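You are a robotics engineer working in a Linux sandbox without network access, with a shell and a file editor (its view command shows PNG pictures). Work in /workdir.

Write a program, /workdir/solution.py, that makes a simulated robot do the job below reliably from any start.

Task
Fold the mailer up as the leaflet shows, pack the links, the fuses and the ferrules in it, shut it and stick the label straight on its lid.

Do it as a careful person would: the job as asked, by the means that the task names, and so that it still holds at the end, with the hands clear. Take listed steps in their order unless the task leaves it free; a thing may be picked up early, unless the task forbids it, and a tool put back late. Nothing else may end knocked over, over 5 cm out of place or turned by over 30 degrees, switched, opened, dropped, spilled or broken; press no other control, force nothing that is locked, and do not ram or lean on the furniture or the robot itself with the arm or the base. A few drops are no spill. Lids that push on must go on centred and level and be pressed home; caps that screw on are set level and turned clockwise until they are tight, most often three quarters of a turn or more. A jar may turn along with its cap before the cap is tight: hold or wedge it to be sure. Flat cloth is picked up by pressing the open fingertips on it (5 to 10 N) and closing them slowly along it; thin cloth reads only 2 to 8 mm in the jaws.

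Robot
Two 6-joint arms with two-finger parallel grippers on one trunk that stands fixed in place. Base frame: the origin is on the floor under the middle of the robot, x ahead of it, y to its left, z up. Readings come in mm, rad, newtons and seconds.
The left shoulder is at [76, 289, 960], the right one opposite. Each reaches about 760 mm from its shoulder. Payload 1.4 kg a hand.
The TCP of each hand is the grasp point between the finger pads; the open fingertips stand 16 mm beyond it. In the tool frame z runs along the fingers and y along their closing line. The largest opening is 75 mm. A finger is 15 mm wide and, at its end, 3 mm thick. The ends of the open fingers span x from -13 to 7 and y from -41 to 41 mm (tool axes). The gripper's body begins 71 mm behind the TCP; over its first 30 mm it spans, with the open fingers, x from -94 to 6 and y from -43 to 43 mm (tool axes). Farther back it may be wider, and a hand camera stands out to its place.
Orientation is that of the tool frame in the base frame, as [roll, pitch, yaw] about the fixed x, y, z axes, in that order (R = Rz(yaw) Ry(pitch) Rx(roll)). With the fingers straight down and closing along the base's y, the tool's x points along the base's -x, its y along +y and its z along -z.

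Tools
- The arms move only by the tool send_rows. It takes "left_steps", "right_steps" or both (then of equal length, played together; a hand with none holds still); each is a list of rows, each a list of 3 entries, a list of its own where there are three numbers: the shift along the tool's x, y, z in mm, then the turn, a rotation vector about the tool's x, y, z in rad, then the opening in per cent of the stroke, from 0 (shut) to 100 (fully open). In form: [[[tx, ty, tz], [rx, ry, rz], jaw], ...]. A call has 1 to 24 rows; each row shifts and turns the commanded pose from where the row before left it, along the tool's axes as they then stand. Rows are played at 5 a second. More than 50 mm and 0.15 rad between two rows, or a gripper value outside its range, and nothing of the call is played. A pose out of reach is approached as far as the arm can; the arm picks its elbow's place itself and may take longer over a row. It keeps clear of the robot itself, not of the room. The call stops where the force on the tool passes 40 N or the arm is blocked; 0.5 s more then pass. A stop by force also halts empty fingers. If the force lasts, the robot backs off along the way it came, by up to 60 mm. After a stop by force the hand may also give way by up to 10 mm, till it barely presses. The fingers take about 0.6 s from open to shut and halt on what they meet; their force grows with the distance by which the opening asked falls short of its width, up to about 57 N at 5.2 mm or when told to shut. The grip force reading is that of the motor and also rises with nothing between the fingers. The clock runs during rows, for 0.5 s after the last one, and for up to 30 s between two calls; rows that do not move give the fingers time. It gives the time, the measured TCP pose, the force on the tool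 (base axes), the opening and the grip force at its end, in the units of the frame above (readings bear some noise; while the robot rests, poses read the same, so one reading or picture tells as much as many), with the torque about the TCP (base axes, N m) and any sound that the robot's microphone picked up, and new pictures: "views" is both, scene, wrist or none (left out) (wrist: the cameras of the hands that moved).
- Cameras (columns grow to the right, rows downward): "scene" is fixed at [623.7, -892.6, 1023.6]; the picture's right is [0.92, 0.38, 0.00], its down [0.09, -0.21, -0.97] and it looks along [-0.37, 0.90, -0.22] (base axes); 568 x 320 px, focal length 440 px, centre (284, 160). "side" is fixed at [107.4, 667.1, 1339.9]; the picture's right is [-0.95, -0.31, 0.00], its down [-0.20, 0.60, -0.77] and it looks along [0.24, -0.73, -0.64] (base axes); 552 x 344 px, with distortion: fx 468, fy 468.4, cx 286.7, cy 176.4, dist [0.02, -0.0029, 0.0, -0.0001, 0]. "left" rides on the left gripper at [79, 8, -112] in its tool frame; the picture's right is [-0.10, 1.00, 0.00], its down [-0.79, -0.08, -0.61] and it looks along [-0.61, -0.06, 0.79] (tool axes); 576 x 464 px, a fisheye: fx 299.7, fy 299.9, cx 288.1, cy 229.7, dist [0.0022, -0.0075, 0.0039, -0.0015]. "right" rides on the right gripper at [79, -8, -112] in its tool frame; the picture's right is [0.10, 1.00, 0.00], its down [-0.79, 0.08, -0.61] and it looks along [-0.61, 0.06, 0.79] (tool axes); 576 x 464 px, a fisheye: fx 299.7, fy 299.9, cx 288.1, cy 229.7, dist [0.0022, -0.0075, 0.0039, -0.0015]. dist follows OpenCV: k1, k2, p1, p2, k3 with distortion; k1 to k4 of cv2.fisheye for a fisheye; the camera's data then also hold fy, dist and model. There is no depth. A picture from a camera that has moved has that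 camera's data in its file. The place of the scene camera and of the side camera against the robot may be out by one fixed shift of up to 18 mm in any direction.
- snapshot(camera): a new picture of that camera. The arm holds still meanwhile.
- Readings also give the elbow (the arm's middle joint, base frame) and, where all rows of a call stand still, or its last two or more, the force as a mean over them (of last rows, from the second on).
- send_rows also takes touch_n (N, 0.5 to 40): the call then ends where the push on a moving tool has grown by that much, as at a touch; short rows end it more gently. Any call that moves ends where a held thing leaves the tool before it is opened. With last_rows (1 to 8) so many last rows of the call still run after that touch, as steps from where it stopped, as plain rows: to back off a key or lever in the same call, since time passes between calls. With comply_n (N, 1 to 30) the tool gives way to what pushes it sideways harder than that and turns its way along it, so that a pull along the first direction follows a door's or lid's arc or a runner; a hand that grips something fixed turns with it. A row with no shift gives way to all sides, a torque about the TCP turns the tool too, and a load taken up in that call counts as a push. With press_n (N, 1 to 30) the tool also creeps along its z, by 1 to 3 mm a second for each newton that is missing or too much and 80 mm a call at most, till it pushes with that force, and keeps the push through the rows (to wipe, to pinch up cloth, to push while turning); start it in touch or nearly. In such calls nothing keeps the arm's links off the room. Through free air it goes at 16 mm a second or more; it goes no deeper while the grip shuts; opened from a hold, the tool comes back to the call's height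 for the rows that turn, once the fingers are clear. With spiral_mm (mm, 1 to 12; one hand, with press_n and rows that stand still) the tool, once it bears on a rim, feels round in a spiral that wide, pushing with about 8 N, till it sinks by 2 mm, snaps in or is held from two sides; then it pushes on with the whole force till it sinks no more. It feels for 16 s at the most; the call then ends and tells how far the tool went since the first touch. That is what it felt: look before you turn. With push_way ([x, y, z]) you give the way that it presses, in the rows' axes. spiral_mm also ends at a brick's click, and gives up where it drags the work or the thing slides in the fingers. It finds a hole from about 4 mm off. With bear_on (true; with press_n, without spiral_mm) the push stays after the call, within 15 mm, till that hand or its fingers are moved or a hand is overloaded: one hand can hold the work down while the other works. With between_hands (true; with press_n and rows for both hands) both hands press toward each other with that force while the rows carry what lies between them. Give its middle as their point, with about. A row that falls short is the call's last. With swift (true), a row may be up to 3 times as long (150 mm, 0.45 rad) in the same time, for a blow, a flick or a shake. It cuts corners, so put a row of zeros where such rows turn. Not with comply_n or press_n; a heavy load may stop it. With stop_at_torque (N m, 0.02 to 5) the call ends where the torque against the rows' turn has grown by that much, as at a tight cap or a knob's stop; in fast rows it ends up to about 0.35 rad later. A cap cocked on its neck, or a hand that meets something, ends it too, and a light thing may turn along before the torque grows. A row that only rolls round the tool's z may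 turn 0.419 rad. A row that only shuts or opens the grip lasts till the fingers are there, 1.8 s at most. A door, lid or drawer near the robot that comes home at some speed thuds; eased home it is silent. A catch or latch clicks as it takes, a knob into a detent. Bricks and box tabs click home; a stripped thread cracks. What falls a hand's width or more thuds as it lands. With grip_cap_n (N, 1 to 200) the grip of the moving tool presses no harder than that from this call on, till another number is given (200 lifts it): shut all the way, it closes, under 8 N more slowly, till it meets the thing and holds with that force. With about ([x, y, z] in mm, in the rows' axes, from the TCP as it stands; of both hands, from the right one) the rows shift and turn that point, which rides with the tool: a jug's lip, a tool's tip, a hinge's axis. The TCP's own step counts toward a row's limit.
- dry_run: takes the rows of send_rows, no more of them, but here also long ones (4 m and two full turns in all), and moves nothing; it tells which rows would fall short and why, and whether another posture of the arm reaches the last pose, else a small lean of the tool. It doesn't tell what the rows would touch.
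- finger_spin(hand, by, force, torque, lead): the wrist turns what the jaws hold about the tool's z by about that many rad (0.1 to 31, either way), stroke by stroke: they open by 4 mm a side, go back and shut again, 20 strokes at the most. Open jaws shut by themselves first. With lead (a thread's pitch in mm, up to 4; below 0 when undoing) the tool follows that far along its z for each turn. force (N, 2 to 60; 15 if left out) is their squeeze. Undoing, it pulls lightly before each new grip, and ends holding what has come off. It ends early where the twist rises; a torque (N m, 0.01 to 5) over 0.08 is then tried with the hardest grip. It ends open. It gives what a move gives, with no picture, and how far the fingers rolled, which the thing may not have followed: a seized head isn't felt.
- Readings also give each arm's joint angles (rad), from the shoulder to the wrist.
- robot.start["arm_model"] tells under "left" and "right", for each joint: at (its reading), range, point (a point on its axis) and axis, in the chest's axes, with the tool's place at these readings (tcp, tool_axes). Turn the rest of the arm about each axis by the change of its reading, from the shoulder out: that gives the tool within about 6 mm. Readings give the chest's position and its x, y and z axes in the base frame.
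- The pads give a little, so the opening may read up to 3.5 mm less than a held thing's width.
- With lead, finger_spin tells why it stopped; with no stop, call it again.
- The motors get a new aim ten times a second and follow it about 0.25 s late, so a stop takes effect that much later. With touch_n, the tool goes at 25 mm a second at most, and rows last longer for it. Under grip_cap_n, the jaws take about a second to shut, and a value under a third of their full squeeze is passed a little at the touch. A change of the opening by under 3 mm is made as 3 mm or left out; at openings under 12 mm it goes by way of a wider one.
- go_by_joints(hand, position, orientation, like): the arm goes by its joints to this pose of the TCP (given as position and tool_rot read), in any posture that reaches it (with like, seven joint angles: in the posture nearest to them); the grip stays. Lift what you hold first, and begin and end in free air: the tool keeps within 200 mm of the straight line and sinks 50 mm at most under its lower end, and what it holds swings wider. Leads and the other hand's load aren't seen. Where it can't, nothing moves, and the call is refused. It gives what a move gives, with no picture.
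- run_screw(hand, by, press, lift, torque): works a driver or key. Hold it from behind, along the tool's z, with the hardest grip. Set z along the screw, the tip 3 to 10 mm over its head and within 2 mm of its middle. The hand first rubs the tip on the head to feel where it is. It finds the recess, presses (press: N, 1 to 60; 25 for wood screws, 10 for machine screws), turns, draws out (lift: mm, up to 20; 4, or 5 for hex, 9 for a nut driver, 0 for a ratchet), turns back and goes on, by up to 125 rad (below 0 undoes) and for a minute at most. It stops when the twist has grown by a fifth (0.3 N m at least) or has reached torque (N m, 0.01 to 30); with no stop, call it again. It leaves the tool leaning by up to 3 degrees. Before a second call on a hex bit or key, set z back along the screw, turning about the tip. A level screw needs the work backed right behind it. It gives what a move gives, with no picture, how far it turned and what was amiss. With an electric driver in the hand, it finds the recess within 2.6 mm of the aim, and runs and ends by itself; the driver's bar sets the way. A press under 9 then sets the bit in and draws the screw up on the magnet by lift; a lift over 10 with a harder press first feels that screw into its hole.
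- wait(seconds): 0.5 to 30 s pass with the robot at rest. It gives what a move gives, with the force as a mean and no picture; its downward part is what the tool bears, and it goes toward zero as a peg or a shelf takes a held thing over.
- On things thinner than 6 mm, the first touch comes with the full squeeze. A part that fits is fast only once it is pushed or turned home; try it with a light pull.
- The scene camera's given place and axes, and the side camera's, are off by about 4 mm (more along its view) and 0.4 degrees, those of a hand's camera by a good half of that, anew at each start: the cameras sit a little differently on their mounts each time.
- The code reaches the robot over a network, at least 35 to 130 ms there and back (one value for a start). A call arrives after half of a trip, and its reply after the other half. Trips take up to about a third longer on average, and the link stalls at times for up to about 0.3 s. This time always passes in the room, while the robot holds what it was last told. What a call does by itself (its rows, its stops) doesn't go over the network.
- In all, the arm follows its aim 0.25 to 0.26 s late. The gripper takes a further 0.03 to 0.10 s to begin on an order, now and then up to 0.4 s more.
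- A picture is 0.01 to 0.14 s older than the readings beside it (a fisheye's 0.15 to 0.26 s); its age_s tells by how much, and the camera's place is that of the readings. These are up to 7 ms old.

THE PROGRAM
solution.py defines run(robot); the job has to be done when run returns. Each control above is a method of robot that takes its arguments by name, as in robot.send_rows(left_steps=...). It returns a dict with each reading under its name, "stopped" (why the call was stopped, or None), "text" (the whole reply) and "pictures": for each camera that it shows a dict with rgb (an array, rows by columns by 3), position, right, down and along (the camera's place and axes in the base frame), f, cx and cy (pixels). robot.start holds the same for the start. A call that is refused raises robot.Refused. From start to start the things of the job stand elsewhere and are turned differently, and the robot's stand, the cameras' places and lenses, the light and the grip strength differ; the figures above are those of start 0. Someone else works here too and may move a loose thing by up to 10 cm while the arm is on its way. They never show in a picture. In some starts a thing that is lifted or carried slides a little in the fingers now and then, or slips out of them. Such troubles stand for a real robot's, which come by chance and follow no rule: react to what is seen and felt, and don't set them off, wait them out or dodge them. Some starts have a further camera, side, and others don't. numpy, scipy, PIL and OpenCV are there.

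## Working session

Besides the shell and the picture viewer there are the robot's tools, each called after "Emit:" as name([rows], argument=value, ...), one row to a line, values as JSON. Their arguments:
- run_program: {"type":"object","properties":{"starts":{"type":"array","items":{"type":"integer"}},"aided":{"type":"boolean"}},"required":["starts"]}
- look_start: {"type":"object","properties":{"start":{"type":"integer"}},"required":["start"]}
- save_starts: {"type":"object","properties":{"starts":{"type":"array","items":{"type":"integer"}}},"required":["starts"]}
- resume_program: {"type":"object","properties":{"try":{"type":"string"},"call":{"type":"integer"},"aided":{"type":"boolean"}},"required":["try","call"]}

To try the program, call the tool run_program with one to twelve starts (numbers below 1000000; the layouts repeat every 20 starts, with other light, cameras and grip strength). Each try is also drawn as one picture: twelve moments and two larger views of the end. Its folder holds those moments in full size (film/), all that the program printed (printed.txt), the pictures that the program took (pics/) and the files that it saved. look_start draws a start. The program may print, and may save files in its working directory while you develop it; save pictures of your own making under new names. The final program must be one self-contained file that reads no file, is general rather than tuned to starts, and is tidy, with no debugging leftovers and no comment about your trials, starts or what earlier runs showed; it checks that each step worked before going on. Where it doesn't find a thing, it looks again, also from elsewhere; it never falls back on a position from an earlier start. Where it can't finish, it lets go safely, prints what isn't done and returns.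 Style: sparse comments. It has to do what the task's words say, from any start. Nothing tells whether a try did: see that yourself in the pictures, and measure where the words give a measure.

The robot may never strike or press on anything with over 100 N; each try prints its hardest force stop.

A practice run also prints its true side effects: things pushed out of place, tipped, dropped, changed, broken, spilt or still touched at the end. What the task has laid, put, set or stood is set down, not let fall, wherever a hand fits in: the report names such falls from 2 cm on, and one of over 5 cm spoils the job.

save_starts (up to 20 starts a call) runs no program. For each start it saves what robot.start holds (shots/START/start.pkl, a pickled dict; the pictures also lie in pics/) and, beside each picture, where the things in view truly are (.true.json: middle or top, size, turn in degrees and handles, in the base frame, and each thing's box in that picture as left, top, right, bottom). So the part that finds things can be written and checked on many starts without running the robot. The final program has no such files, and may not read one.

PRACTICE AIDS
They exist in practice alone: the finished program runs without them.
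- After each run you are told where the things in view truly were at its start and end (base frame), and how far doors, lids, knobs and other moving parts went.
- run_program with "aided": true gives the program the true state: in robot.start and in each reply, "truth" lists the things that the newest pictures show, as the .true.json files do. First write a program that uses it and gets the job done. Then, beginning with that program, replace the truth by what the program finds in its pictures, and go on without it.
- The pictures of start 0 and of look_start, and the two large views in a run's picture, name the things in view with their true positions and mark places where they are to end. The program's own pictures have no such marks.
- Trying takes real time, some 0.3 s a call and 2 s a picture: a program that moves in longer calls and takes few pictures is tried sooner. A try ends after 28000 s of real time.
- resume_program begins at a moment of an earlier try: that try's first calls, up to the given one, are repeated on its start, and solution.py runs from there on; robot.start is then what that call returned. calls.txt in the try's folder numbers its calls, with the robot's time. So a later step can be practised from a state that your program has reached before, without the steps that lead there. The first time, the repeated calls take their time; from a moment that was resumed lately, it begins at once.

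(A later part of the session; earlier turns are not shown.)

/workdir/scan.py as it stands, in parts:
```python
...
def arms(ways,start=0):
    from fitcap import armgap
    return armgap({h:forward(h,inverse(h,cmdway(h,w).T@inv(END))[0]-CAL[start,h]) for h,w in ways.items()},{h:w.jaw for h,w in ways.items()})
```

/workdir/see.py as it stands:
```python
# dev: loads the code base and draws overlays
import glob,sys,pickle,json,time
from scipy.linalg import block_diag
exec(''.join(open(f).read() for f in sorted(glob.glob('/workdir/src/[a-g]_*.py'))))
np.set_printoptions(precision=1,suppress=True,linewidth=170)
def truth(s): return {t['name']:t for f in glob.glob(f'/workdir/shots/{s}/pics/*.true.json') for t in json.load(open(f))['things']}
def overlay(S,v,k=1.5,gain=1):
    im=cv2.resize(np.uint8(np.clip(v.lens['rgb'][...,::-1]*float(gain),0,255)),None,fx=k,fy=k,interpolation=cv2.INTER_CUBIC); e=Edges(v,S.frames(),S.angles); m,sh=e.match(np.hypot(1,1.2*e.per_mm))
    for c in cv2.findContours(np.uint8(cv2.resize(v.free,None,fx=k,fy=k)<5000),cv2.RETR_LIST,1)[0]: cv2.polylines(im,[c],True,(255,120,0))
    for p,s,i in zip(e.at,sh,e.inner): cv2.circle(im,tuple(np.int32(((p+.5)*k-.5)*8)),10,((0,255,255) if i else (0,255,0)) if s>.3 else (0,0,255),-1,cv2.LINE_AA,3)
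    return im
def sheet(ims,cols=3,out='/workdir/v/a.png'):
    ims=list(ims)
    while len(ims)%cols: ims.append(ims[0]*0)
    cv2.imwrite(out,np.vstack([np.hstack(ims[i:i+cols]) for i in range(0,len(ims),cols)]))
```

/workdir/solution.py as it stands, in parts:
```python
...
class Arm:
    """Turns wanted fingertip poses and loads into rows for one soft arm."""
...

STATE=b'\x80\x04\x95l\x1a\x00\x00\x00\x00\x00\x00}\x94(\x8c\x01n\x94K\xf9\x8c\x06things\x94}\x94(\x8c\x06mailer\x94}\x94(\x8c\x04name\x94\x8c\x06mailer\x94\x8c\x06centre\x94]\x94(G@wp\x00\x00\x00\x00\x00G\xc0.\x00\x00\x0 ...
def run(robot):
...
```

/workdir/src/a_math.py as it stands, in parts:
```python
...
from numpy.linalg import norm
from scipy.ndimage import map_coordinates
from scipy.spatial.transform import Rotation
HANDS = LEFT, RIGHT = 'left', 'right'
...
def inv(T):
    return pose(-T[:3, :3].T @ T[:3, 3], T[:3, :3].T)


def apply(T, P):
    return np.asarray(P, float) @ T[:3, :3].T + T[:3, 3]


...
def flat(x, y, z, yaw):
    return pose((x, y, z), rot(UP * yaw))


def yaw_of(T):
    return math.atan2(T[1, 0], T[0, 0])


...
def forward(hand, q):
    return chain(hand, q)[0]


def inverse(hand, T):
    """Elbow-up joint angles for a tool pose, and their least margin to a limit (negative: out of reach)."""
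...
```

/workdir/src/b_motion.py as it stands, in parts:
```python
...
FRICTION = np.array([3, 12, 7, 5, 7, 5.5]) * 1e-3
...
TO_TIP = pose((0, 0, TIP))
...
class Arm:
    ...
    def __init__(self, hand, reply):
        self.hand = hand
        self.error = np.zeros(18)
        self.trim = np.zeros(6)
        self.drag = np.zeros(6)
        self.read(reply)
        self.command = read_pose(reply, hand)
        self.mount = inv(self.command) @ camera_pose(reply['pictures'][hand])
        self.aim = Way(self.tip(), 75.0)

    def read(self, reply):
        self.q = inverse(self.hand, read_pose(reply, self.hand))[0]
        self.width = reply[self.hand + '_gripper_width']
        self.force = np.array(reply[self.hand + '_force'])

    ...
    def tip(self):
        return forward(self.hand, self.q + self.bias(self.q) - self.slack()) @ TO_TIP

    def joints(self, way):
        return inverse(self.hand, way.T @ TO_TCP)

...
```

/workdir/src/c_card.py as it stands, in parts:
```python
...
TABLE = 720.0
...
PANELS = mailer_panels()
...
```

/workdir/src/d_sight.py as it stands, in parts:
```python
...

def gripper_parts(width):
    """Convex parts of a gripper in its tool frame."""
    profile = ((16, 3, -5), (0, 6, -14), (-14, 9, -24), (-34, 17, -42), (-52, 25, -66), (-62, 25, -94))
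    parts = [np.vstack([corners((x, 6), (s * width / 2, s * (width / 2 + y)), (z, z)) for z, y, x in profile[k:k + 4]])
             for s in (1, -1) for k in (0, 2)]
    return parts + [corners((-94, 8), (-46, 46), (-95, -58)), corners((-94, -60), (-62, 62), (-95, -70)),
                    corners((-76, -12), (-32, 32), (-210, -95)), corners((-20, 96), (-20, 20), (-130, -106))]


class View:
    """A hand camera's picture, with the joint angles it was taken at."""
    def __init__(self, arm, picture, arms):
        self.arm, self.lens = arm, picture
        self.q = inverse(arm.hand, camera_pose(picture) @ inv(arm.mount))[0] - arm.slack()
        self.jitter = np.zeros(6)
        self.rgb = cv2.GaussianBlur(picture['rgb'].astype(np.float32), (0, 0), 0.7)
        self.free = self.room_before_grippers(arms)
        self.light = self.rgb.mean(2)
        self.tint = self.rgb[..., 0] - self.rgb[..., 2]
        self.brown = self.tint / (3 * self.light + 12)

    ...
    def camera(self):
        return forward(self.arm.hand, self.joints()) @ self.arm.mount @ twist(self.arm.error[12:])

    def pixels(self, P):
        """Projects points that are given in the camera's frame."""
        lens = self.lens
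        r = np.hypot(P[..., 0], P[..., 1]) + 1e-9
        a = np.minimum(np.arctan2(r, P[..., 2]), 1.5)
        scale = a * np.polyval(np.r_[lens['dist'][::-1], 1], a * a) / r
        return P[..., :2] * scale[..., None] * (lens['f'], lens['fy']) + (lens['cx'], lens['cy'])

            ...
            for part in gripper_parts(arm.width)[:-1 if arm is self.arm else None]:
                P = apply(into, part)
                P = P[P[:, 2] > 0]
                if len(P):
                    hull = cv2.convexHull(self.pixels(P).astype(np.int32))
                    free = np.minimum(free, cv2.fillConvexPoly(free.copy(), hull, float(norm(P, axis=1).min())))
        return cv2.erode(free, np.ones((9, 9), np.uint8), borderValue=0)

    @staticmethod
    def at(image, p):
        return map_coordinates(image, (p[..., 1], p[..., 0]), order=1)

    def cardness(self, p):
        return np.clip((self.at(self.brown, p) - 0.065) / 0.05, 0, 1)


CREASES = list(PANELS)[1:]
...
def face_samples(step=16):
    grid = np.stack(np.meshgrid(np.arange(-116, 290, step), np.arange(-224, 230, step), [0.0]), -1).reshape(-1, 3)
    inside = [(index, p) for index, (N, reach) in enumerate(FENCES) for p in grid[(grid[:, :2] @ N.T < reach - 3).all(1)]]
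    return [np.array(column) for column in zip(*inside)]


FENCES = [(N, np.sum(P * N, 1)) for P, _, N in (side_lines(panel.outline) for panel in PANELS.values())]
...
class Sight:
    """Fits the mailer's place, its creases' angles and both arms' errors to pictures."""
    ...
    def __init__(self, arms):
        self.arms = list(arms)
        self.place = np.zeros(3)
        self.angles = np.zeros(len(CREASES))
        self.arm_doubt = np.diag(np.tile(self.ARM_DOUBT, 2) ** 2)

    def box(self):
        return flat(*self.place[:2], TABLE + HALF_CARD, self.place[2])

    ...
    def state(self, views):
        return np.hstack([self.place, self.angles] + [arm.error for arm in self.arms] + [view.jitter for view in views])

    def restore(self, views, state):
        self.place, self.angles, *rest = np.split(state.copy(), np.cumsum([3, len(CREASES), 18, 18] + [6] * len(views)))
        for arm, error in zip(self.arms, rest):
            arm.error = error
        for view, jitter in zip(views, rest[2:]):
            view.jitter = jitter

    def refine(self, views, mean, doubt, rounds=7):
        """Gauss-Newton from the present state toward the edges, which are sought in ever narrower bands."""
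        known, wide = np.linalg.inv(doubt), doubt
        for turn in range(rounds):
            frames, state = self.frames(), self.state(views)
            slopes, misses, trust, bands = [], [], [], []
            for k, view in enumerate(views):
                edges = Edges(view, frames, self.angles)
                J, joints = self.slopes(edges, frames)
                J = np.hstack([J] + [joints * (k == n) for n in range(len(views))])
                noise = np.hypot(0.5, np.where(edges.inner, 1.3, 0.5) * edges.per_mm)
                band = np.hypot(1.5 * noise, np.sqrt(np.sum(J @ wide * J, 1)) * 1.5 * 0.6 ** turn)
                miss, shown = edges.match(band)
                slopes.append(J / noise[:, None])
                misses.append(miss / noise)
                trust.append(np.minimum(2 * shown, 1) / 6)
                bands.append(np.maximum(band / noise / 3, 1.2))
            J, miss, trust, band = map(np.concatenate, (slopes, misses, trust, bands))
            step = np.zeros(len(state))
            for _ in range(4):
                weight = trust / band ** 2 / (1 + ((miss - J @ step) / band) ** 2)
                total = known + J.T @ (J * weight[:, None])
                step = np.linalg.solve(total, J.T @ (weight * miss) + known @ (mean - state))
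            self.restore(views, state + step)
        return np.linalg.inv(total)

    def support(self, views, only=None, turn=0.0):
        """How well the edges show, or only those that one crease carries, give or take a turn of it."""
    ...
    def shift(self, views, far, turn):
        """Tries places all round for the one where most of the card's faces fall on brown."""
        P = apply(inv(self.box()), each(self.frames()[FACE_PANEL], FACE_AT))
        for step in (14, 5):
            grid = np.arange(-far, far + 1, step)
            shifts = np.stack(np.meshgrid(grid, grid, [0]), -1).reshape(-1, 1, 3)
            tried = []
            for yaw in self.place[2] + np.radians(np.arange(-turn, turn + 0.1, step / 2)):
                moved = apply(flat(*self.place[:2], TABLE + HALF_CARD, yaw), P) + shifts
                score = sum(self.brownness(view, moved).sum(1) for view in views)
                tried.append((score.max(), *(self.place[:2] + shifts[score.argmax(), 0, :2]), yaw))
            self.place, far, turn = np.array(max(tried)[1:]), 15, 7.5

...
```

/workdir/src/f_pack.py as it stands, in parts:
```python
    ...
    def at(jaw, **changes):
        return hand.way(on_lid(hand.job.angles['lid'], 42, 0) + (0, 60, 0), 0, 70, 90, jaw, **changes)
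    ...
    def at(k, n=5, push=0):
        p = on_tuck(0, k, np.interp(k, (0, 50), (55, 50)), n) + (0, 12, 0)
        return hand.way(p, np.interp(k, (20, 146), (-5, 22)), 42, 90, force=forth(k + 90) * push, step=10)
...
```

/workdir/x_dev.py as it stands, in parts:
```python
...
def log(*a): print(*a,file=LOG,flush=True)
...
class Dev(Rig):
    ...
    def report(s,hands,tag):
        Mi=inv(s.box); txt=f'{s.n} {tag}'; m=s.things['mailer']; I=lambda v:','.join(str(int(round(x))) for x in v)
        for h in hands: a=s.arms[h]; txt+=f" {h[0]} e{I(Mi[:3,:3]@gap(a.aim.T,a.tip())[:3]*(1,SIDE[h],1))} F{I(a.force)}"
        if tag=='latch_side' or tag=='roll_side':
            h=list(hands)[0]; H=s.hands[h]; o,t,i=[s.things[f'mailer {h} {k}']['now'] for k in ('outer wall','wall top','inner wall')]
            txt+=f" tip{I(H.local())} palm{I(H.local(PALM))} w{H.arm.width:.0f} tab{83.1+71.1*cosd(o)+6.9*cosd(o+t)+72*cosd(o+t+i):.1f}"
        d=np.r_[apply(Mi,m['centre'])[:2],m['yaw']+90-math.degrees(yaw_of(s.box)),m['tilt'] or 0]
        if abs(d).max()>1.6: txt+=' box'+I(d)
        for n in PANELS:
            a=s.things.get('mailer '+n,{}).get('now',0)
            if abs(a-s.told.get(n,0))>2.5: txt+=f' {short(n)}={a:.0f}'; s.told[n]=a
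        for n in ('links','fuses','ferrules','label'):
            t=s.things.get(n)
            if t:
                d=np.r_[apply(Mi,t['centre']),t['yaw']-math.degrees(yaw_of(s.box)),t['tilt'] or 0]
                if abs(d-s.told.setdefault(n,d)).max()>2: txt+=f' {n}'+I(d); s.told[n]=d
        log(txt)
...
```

View /workdir/v/a.png

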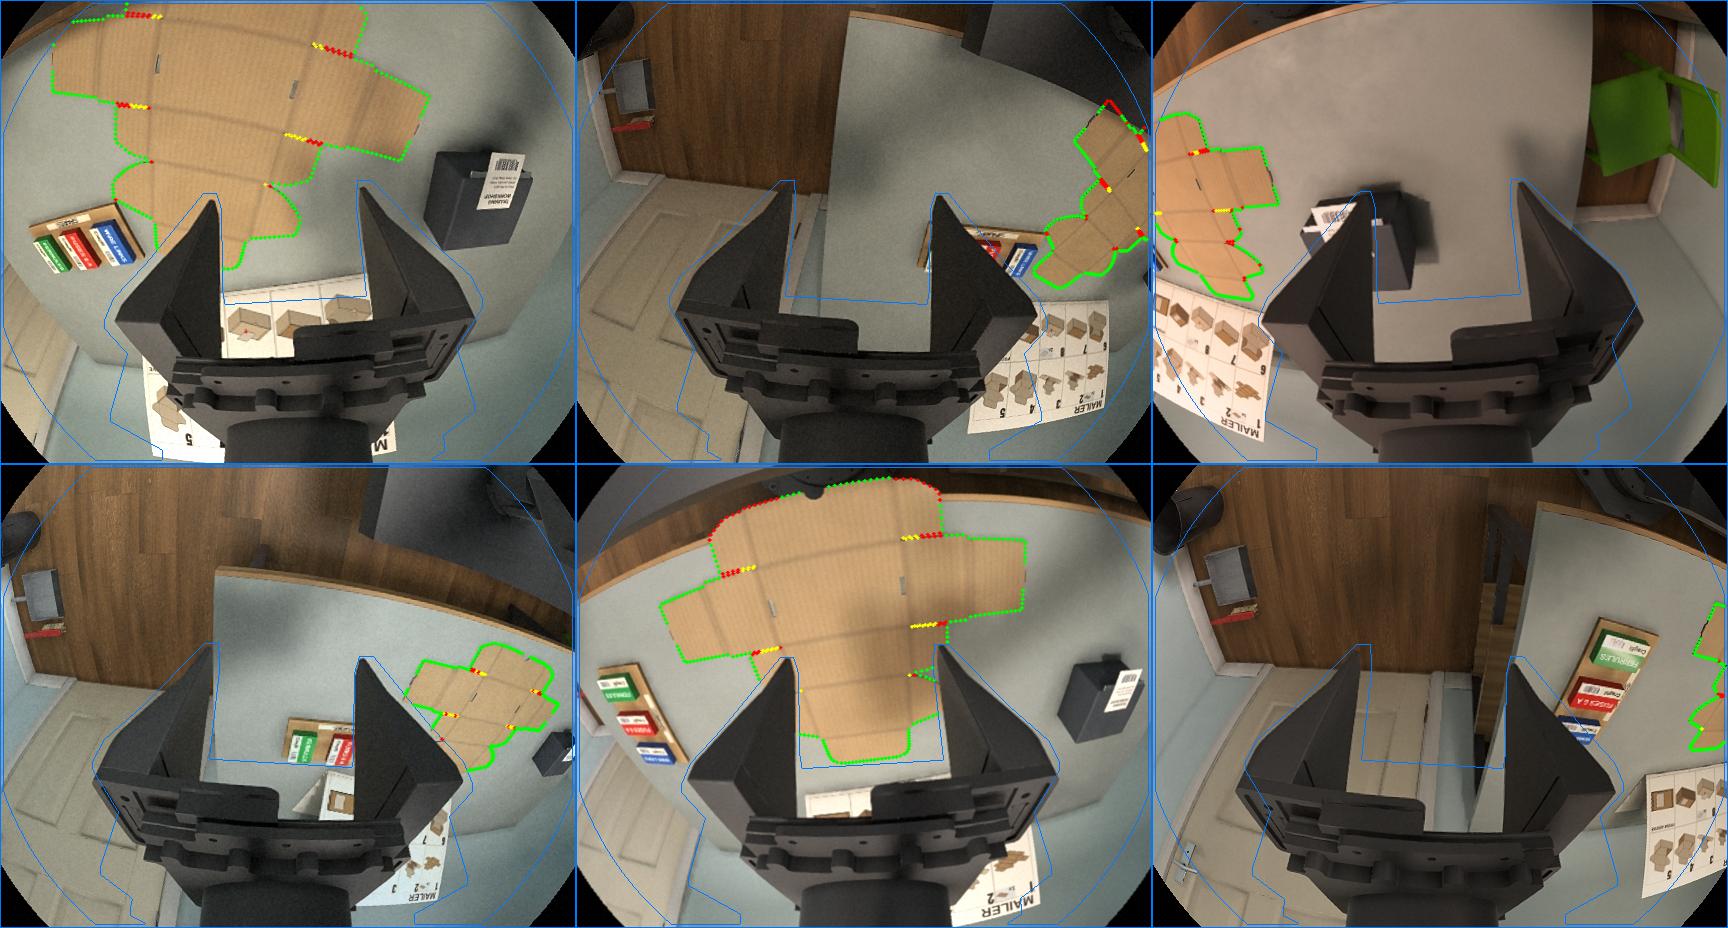

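```bash
cd /workdir && cat > /tmp/s2.py <<'E'
from see import *
def stats(v,M):
    G=np.stack(np.meshgrid(np.arange(-100,250,6.),np.arange(-330,330,6.),[0]),-1).reshape(-1,3); ins=(abs(G[:,1])<50)|(abs(G[:,0])<25)&(abs(G[:,1])<200); out=(abs(G[:,1])>170)&((abs(G[:,0])>90)|(abs(G[:,1])>270))
    p=v.pixels(apply(inv(v.camera())@M,G)); ok=v.at(v.free,p)>5000; b=v.at(v.brown,p); l=v.at(v.light,p)
    f=lambda m:int(np.median(b[m])*1000) if m.sum()>20 else 0
    return f(ok&out&(l>70)),f(ok&ins),int(np.median(v.brown[400:450,250:330])*1000)
for s in range(20):
    st=pickle.load(open(f'shots/{s}/start.pkl','rb')); arms=[Arm(h,st) for h in HANDS]; m=truth(s)['mailer']; M=flat(*m['centre'],math.radians(m['yaw']+90))
    print(s,[stats(View(a,st['pictures'][a.hand],arms),M) for a in arms],end='; ')
for s in (5,3):
    st=pickle.load(open(f'shots/{s}/start.pkl','rb')); arms={h:Arm(h,st) for h in HANDS}; M,log=pickle.load(open(f'runs/003_start{s}/log.pkl','rb'))
    for h in HANDS: print('\n',s,h,[stats(View(arms[h],l['pic'],[]),M) for l in log if l['h']==h and l['pic']][:10])
E
./r /tmp/s2.py
```

```text
0 [(38, 185, 35), (44, 191, 41)]; 1 [(24, 172, -4), (61, 206, 26)]; 2 [(67, 212, 59), (47, 193, 23)]; 3 [(48, 195, 33), (54, 199, 30)]; 4 [(44, 197, 37), (42, 176, 26)]; 5 [(53, 200, 55), (109, 253, 128)]; 6 [(38, 187, 20), (48, 195, 24)]; 7 [(78, 217, 92), (-2, 139, -13)]; 8 [(28, 175, 15), (49, 190, 40)]; 9 [(33, 184, 28), (35, 182, 23)]; 10 [(28, 180, 12), (30, 178, -3)]; 11 [(17, 158, -18), (26, 167, -2)]; 12 [(42, 190, 27), (46, 187, 24)]; 13 [(26, 171, 14), (63, 208, 57)]; 14 [(43, 191, 47), (49, 196, 52)]; 15 [(19, 168, -1), (38, 180, 3)]; 16 [(29, 176, 7), (32, 175, -19)]; 17 [(-8, 144, -44), (25, 164, -6)]; 18 [(53, 186, 4), (15, 153, -44)]; 19 [(22, 167, 10), (43, 176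, 23)]; 
 5 left [(136, 202, 30), (62, 204, 39), (53, 201, 62), (56, 201, 38), (54, 199, 58), (53, 198, 47), (62, 203, 37), (53, 200, 66), (54, 203, 63), (53, 200, 57)]

 5 right [(108, 263, 124), (111, 256, 133), (118, 254, 130), (108, 252, 147), (111, 256, 139), (110, 265, 135), (107, 258, 137), (107, 256, 145), (108, 255, 124), (109, 253, 132)]

 3 left [(52, 196, 1), (51, 198, 66), (48, 196, 33), (48, 196, 56), (48, 195, 62), (49, 197, 47), (47, 202, 67), (48, 196, 14), (52, 194, 39), (50, 198, 37)]

 3 right [(60, 204, 42), (52, 202, 43), (51, 199, 45), (51, 203, 32), (58, 202, 37), (53, 205, 29), (52, 201, 48), (51, 200, 50), (52, 205, 28), (54, 202, 46)]
```

```bash
cd /workdir && cat > /tmp/lay.py <<'E'
from see import *
ims=[]
for s in range(20):
    T=truth(s); im=np.full((300,330,3),255,np.uint8); k=.3
    f=lambda P:np.int32(np.c_[165-np.array(P)[:,1]*k,290-(np.array(P)[:,0]-50)*k*1])
    m=T['mailer']; M=flat(*m['centre'],math.radians(m['yaw']+90))
    for n,p in PANELS.items(): cv2.polylines(im,[f(apply(M,np.c_[p.outline,np.zeros(len(p.outline))]))],True,(40,110,170))
    for n,p in PANELS.items():
        if 'wall' in n and 'back' not in n and 'front' not in n or n=='bottom': cv2.polylines(im,[f(apply(flat(370,0,0,0),np.c_[p.outline,np.zeros(len(p.outline))]))],True,(200,200,200))
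    for n,c in (('links',(255,0,0)),('fuses',(0,0,255)),('ferrules',(0,160,0)),('spares board',(0,0,0)),('label feeder',(0,0,0)),('label',(200,0,200)),('mailer leaflet',(120,120,120))):
        t=T[n]; a,b=np.array(t['size'][:2])/2; cv2.polylines(im,[f(apply(flat(*t['centre'],math.radians(t['yaw'])),[(a,b,0),(a,-b,0),(-a,-b,0),(-a,b,0)]))],True,c)
    cv2.putText(im,f"{s}: {m['centre'][0]:.0f},{m['centre'][1]:.0f},{m['yaw']+90:.0f}",(5,15),0,.45,(0,0,0)); ims.append(im[:270])
    if s==0: print({n:T[n]['size'] for n in ('links','spares board','label feeder','label','mailer leaflet')})
sheet(ims,5)
E
./r /tmp/lay.py
```

```text
Traceback (most recent call last):
  File "/tmp/lay.py", line 11, in <module>
    t=T[n]; a,b=np.array(t['size'][:2])/2; cv2.polylines(im,[f(apply(flat(*t['centre'],math.radians(t['yaw'])),[(a,b,0),(a,-b,0),(-a,-b,0),(-a,b,0)]))],True,c)
      ~^^^
KeyError: 'spares board'
```

View /workdir/v/a.png

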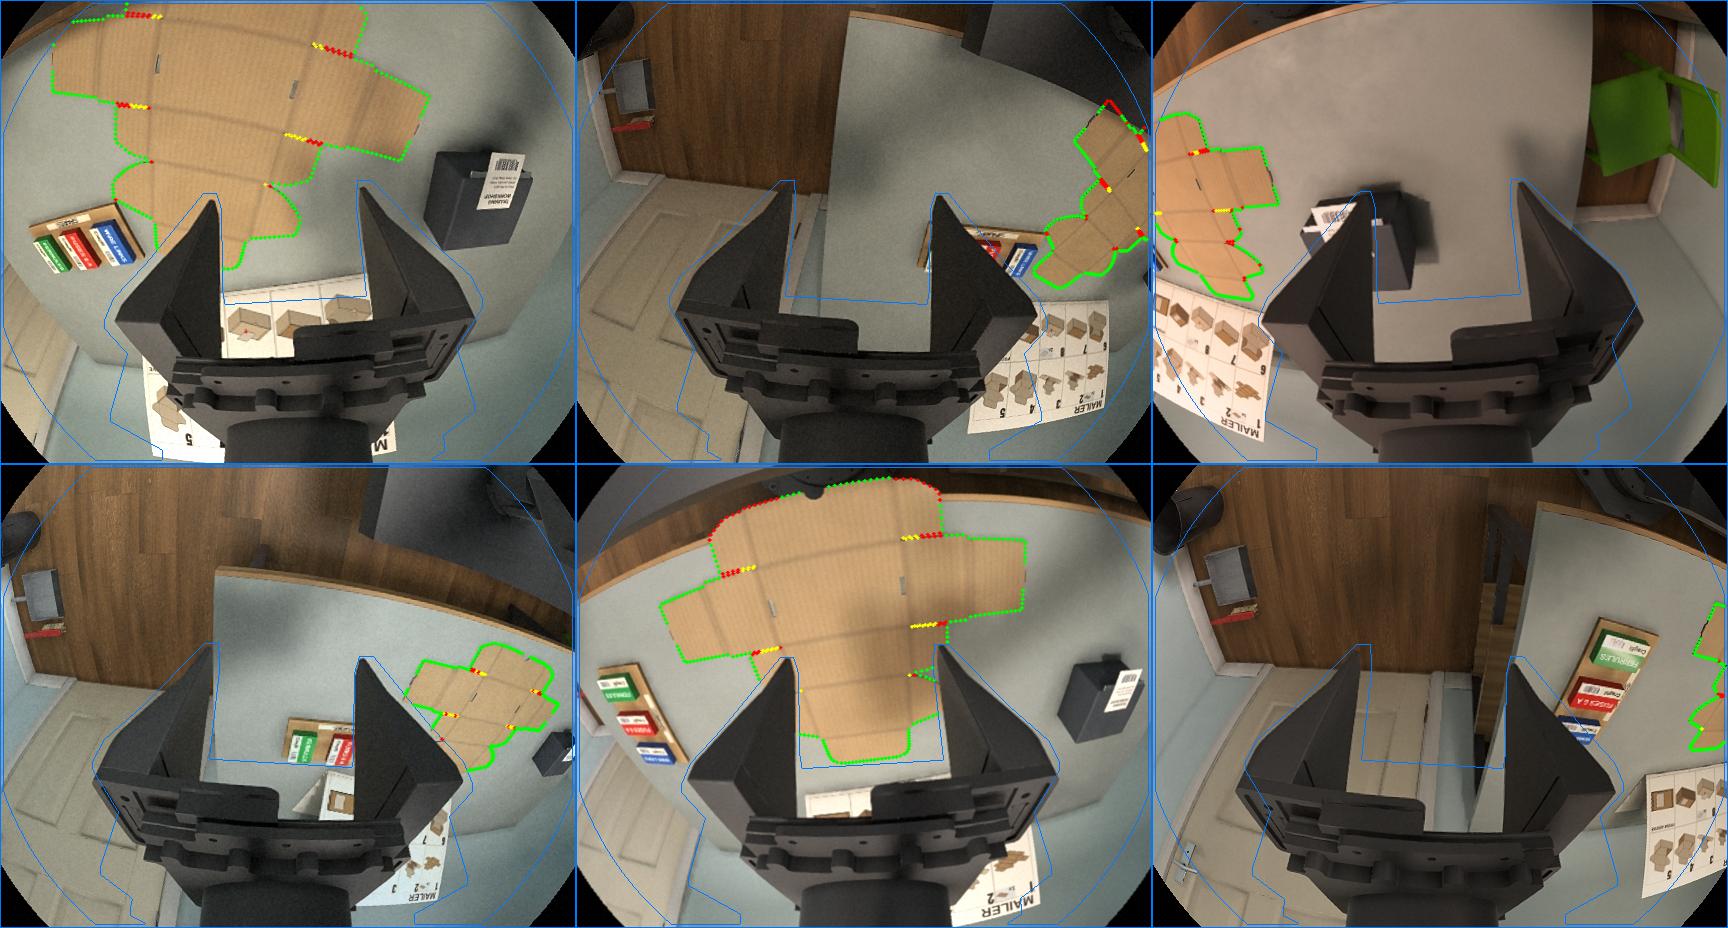

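```bash
cd /workdir && python3 - <<'E'
s=open('/tmp/lay.py').read()
s=s.replace("    for n,c in (('links'","    if s==0: print([n for n in T if 'mailer ' not in n or 'leaf' in n],T['fuses'],T['label'])\n    T.setdefault('spares board',dict(T['fuses'],size=[106,224] if T['fuses']['size'][0]>60 else [224,106])); T.setdefault('label feeder',dict(centre=np.array(T['label']['centre'])+(45,0,0),yaw=0,size=[120,118]))\n    for n,c in (('links'").replace("        t=T[n];","        if n not in T: continue\n        t=T[n];").replace("    if s==0: print({n","    if 0: print({n")
open('/tmp/lay.py','w').write(s)
E
./r /tmp/lay.py
```

```text
['mailer', 'links', 'fuses', 'ferrules', 'label'] {'name': 'fuses', 'centre': [489.0, -269.0, 737.0], 'size': [76.0, 46.0, 16.0], 'yaw': 5.0, 'tilt': 0, 'foot_top_z': [729.0, 745.0], 'box': [58, 227, 102, 271]} {'name': 'label', 'centre': [397.0, 340.0, 795.0], 'size': [55.0, 75.0, 0.0], 'yaw': -91.0, 'tilt': 0, 'foot_top_z': [795.0, 796.0], 'box': [472, 146, 530, 212]}
```

View /workdir/v/a.png

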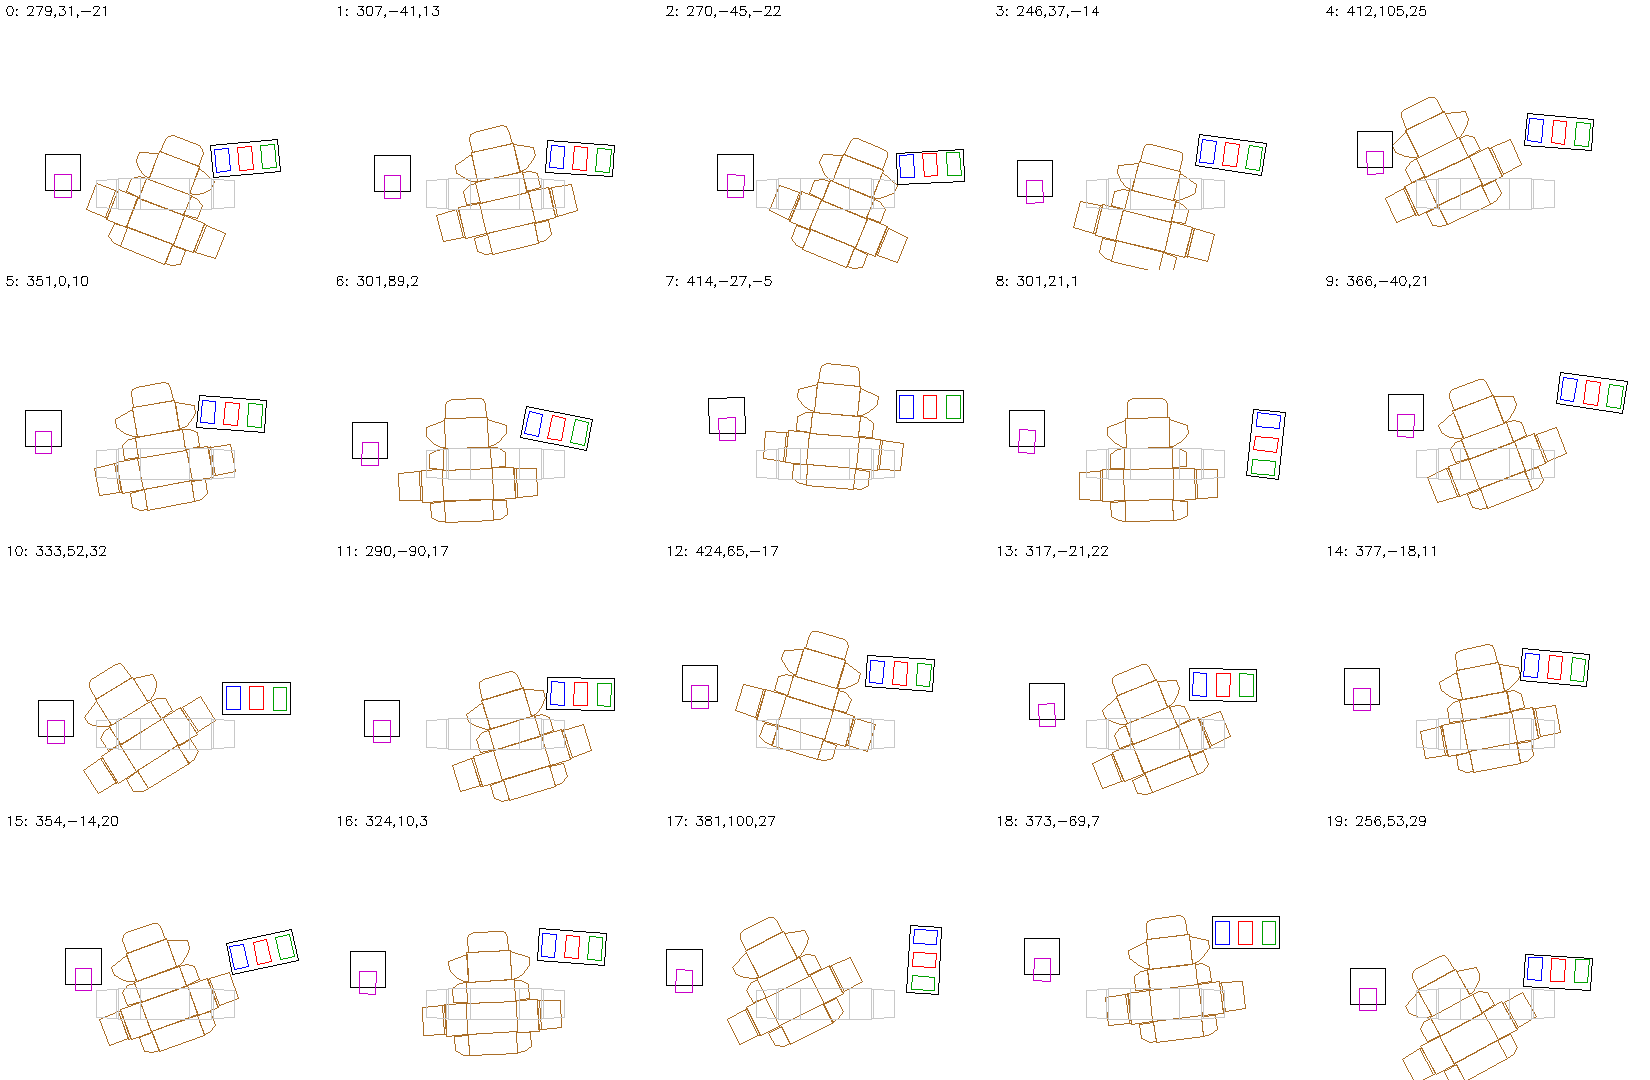

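```bash
cd /workdir && python3 - <<'E'
p='/workdir/src/d_sight.py'; s=open(p).read()
s=s.replace("""        self.light = self.rgb.mean(2)
""","""        if arm.white is None:
            arm.white = self.table_colour()
        self.rgb /= arm.white
        self.light = self.rgb.mean(2)
""")
s=s.replace("""    @staticmethod
    def at(image, p):""","""    def table_colour(self):
        \"\"\"The table is the least brown of what lies in its plane.\"\"\"
        at = self.pixels(apply(inv(self.camera()), grid((280, 620, 8), (-420, 420, 8), TABLE)))
        colours = self.rgb[tuple(at[self.at(self.free, at) > 1e3].astype(int).T[::-1])]
        colours = colours[np.argsort(colours[:, 0] / (colours[:, 2] + 1))]
        colour = np.median(colours[len(colours) // 8:len(colours) * 3 // 8], 0)
        return colour / colour.mean()

    @staticmethod
    def at(image, p):""")
s=s.replace("(self.at(self.brown, p) - 0.065) / 0.05","(self.at(self.brown, p) - 0.045) / 0.04")
s=s.replace("def gripper_parts","def grid(xs, ys, z=0.0):\n    return np.stack(np.meshgrid(np.arange(*xs), np.arange(*ys), [float(z)]), -1).reshape(-1, 3)\n\n\ndef gripper_parts")
s=s.replace("""    grid = np.stack(np.meshgrid(np.arange(-116, 290, step), np.arange(-224, 230, step), [0.0]), -1).reshape(-1, 3)
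    inside = [(index, p) for index, (N, reach) in enumerate(FENCES) for p in grid[(grid[:, :2] @ N.T < reach - 3).all(1)]]""","""    P = grid((-116, 290, step), (-224, 230, step))
    inside = [(index, p) for index, (N, reach) in enumerate(FENCES) for p in P[(P[:, :2] @ N.T < reach - 3).all(1)]]""")
s=s.replace("""            grid = np.arange(-far, far + 1, step)
            shifts = np.stack(np.meshgrid(grid, grid, [0]), -1).reshape(-1, 1, 3)
""","""            shifts = grid((-far, far + 1, step), (-far, far + 1, step))[:, None]
""")
s=s.replace("    def refine(self, views, mean, doubt, rounds=7):","    def refine(self, views, spread, rounds=7):")
s=s.replace("""        known, wide = np.linalg.inv(doubt), doubt
""","""        doubt = block_diag(np.diag(spread ** 2), self.arm_doubt, *[np.diag(self.JITTER ** 2)] * len(views))
        known, mean = np.linalg.inv(doubt), self.state(views)
        mean[len(spread):] = np.r_[self.arm_errors, np.zeros(6 * len(views))]
""").replace("J @ wide * J","J @ doubt * J")
s=s.replace("        return np.linalg.inv(total)\n","""        self.doubt = np.linalg.inv(total)

    def settle(self):
        \"\"\"What the last fit told about the arms is kept for the next.\"\"\"
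        arms = slice(3 + len(CREASES), 39 + len(CREASES))
        self.arm_errors = np.hstack([arm.error for arm in self.arms])
        self.arm_doubt = self.doubt[arms, arms] + np.diag(np.tile(self.ARM_DRIFT, 2) ** 2)
""")
s=s.replace("        self.arm_doubt = np.diag(np.tile(self.ARM_DOUBT, 2) ** 2)\n","        self.arm_errors = np.zeros(36)\n        self.arm_doubt = np.diag(np.tile(self.ARM_DOUBT, 2) ** 2)\n")
open(p,'w').write(s)
p='/workdir/src/b_motion.py'; s=open(p).read()
s=s.replace("        self.error = np.zeros(18)\n","        self.error = np.zeros(18)\n        self.white = None\n")
open(p,'w').write(s)
p='/workdir/src/a_math.py'; s=open(p).read()
s=s.replace("from scipy.ndimage","from scipy.linalg import block_diag\nfrom scipy.ndimage")
open(p,'w').write(s)
E
cat > /tmp/s3.py <<'E'
from see import *
rng=np.random.default_rng(0)
for s in (5,16,3):
    st=pickle.load(open(f'shots/{s}/start.pkl','rb')); M,log=pickle.load(open(f'runs/003_start{s}/log.pkl','rb'))
    for k in (2,4,6):
        arms={h:Arm(h,st) for h in HANDS}; A=list(arms.values()); S=Sight(A); V=[View(a,st['pictures'][a.hand],A) for a in A]; S.place=np.array([340,0,0.]); S.shift(V,140,42)
        sp=np.r_[20,20,.1,[.5]*len(CREASES)]; S.refine(V,sp)
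        def view(l): a=arms[l['h']]; a.drag=np.clip(4*(l['qc']-l['q0']),-FRICTION,FRICTION); a.q=inverse(a.hand,l['T'])[0]; a.width=75; return View(a,l['pic'],[a])
        Ls={h:[l for l in log if l['h']==h and l['pic']] for h in HANDS}
        for i in range(k): V+=[view(Ls[h][i]) for h in HANDS]; S.refine(V,sp)
        S.settle(); x0=S.state([]); d0=S.arm_doubt; E={h:[] for h in HANDS}
        for h in HANDS:
            for l in Ls[h][6:]:
                S.restore([],x0); v=view(l); a=arms[h]; p0=apply(inv(S.box()),a.tip()[:3,3]); S.arm_doubt=d0*1; S.JITTER=Sight.JITTER*4; S.refine([v],np.r_[3,3,.01,[.5]*len(CREASES)]); S.JITTER=Sight.JITTER
                T=forward(h,v.joints())@TO_TIP; E[h].append(apply(inv(S.box()),T[:3,3])-p0)
        S.restore([],x0)
        print(s,k,'place',S.place*(1,1,57.3)-np.r_[M[:2,3],math.degrees(yaw_of(M))],'rms',[np.sqrt(np.mean(np.square(E[h]),0)) for h in HANDS],'mount',[a.error[12:15] for a in A],round(S.support(V)[0]/S.support(V)[1],2))
E
./r /tmp/s3.py | sed 's/array//g' | tr -s ' '
```

```text
5 2 place [-8. 6.2 1.3] rms [([1.9, 2. , 2. ]), ([1.2, 1.1, 2.3])] mount [([ 0.1, 1.6, -0.4]), ([-1.1, 2.4, 1.4])] 0.47
5 4 place [-10.5 6.3 1.6] rms [([1.7, 1.9, 1.3]), ([2.2, 1.2, 1.1])] mount [([-0.7, 2.1, -0. ]), ([0.1, 2.5, 1. ])] 0.46
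5 6 place [-12. 6.4 1.6] rms [([1.5, 1.9, 1.2]), ([1.3, 0.9, 1. ])] mount [([-1.7, 1.6, -0.4]), ([0.6, 2. , 1.1])] 0.47
16 2 place [-5.9 9.4 1.4] rms [([1.7, 1.1, 1. ]), ([1.5, 1.5, 0.9])] mount [([-0.4, 0.1, 0.1]), ([ 0.3, -1.4, -1.1])] 0.42
16 4 place [-7.3 9.7 1.6] rms [([1.6, 0.8, 1. ]), ([1.2, 1.3, 0.9])] mount [([-0.6, 0. , 1. ]), ([ 0.4, -1.1, -1.5])] 0.42
16 6 place [-8. 10.5 1.7] rms [([1.3, 1.1, 0.9]), ([1.1, 1.2, 0.9])] mount [([-0.8, 0.5, 1.1]), ([ 0.7, -0.8, -1.7])] 0.44
3 2 place [-17.4 5.9 -1. ] rms [([1.4, 1.8, 2.4]), ([3.3, 1.3, 1.1])] mount [([-0.2, 1.1, -0.2]), ([-0.3, -0.5, -0.4])] 0.28
3 4 place [-12.8 1.9 -1.5] rms [([1.8, 2.7, 1.9]), ([1.7, 0.8, 0.9])] mount [([0.1, 0.5, 0.1]), ([-2.3, -0.7, -1.3])] 0.31
3 6 place [-15.2 2.6 -1. ] rms [([1.6, 2.1, 1.4]), ([1.5, 0.9, 1. ])] mount [([0.2, 0.4, 0.3]), ([-2.6, -0.5, -2.2])] 0.31
```

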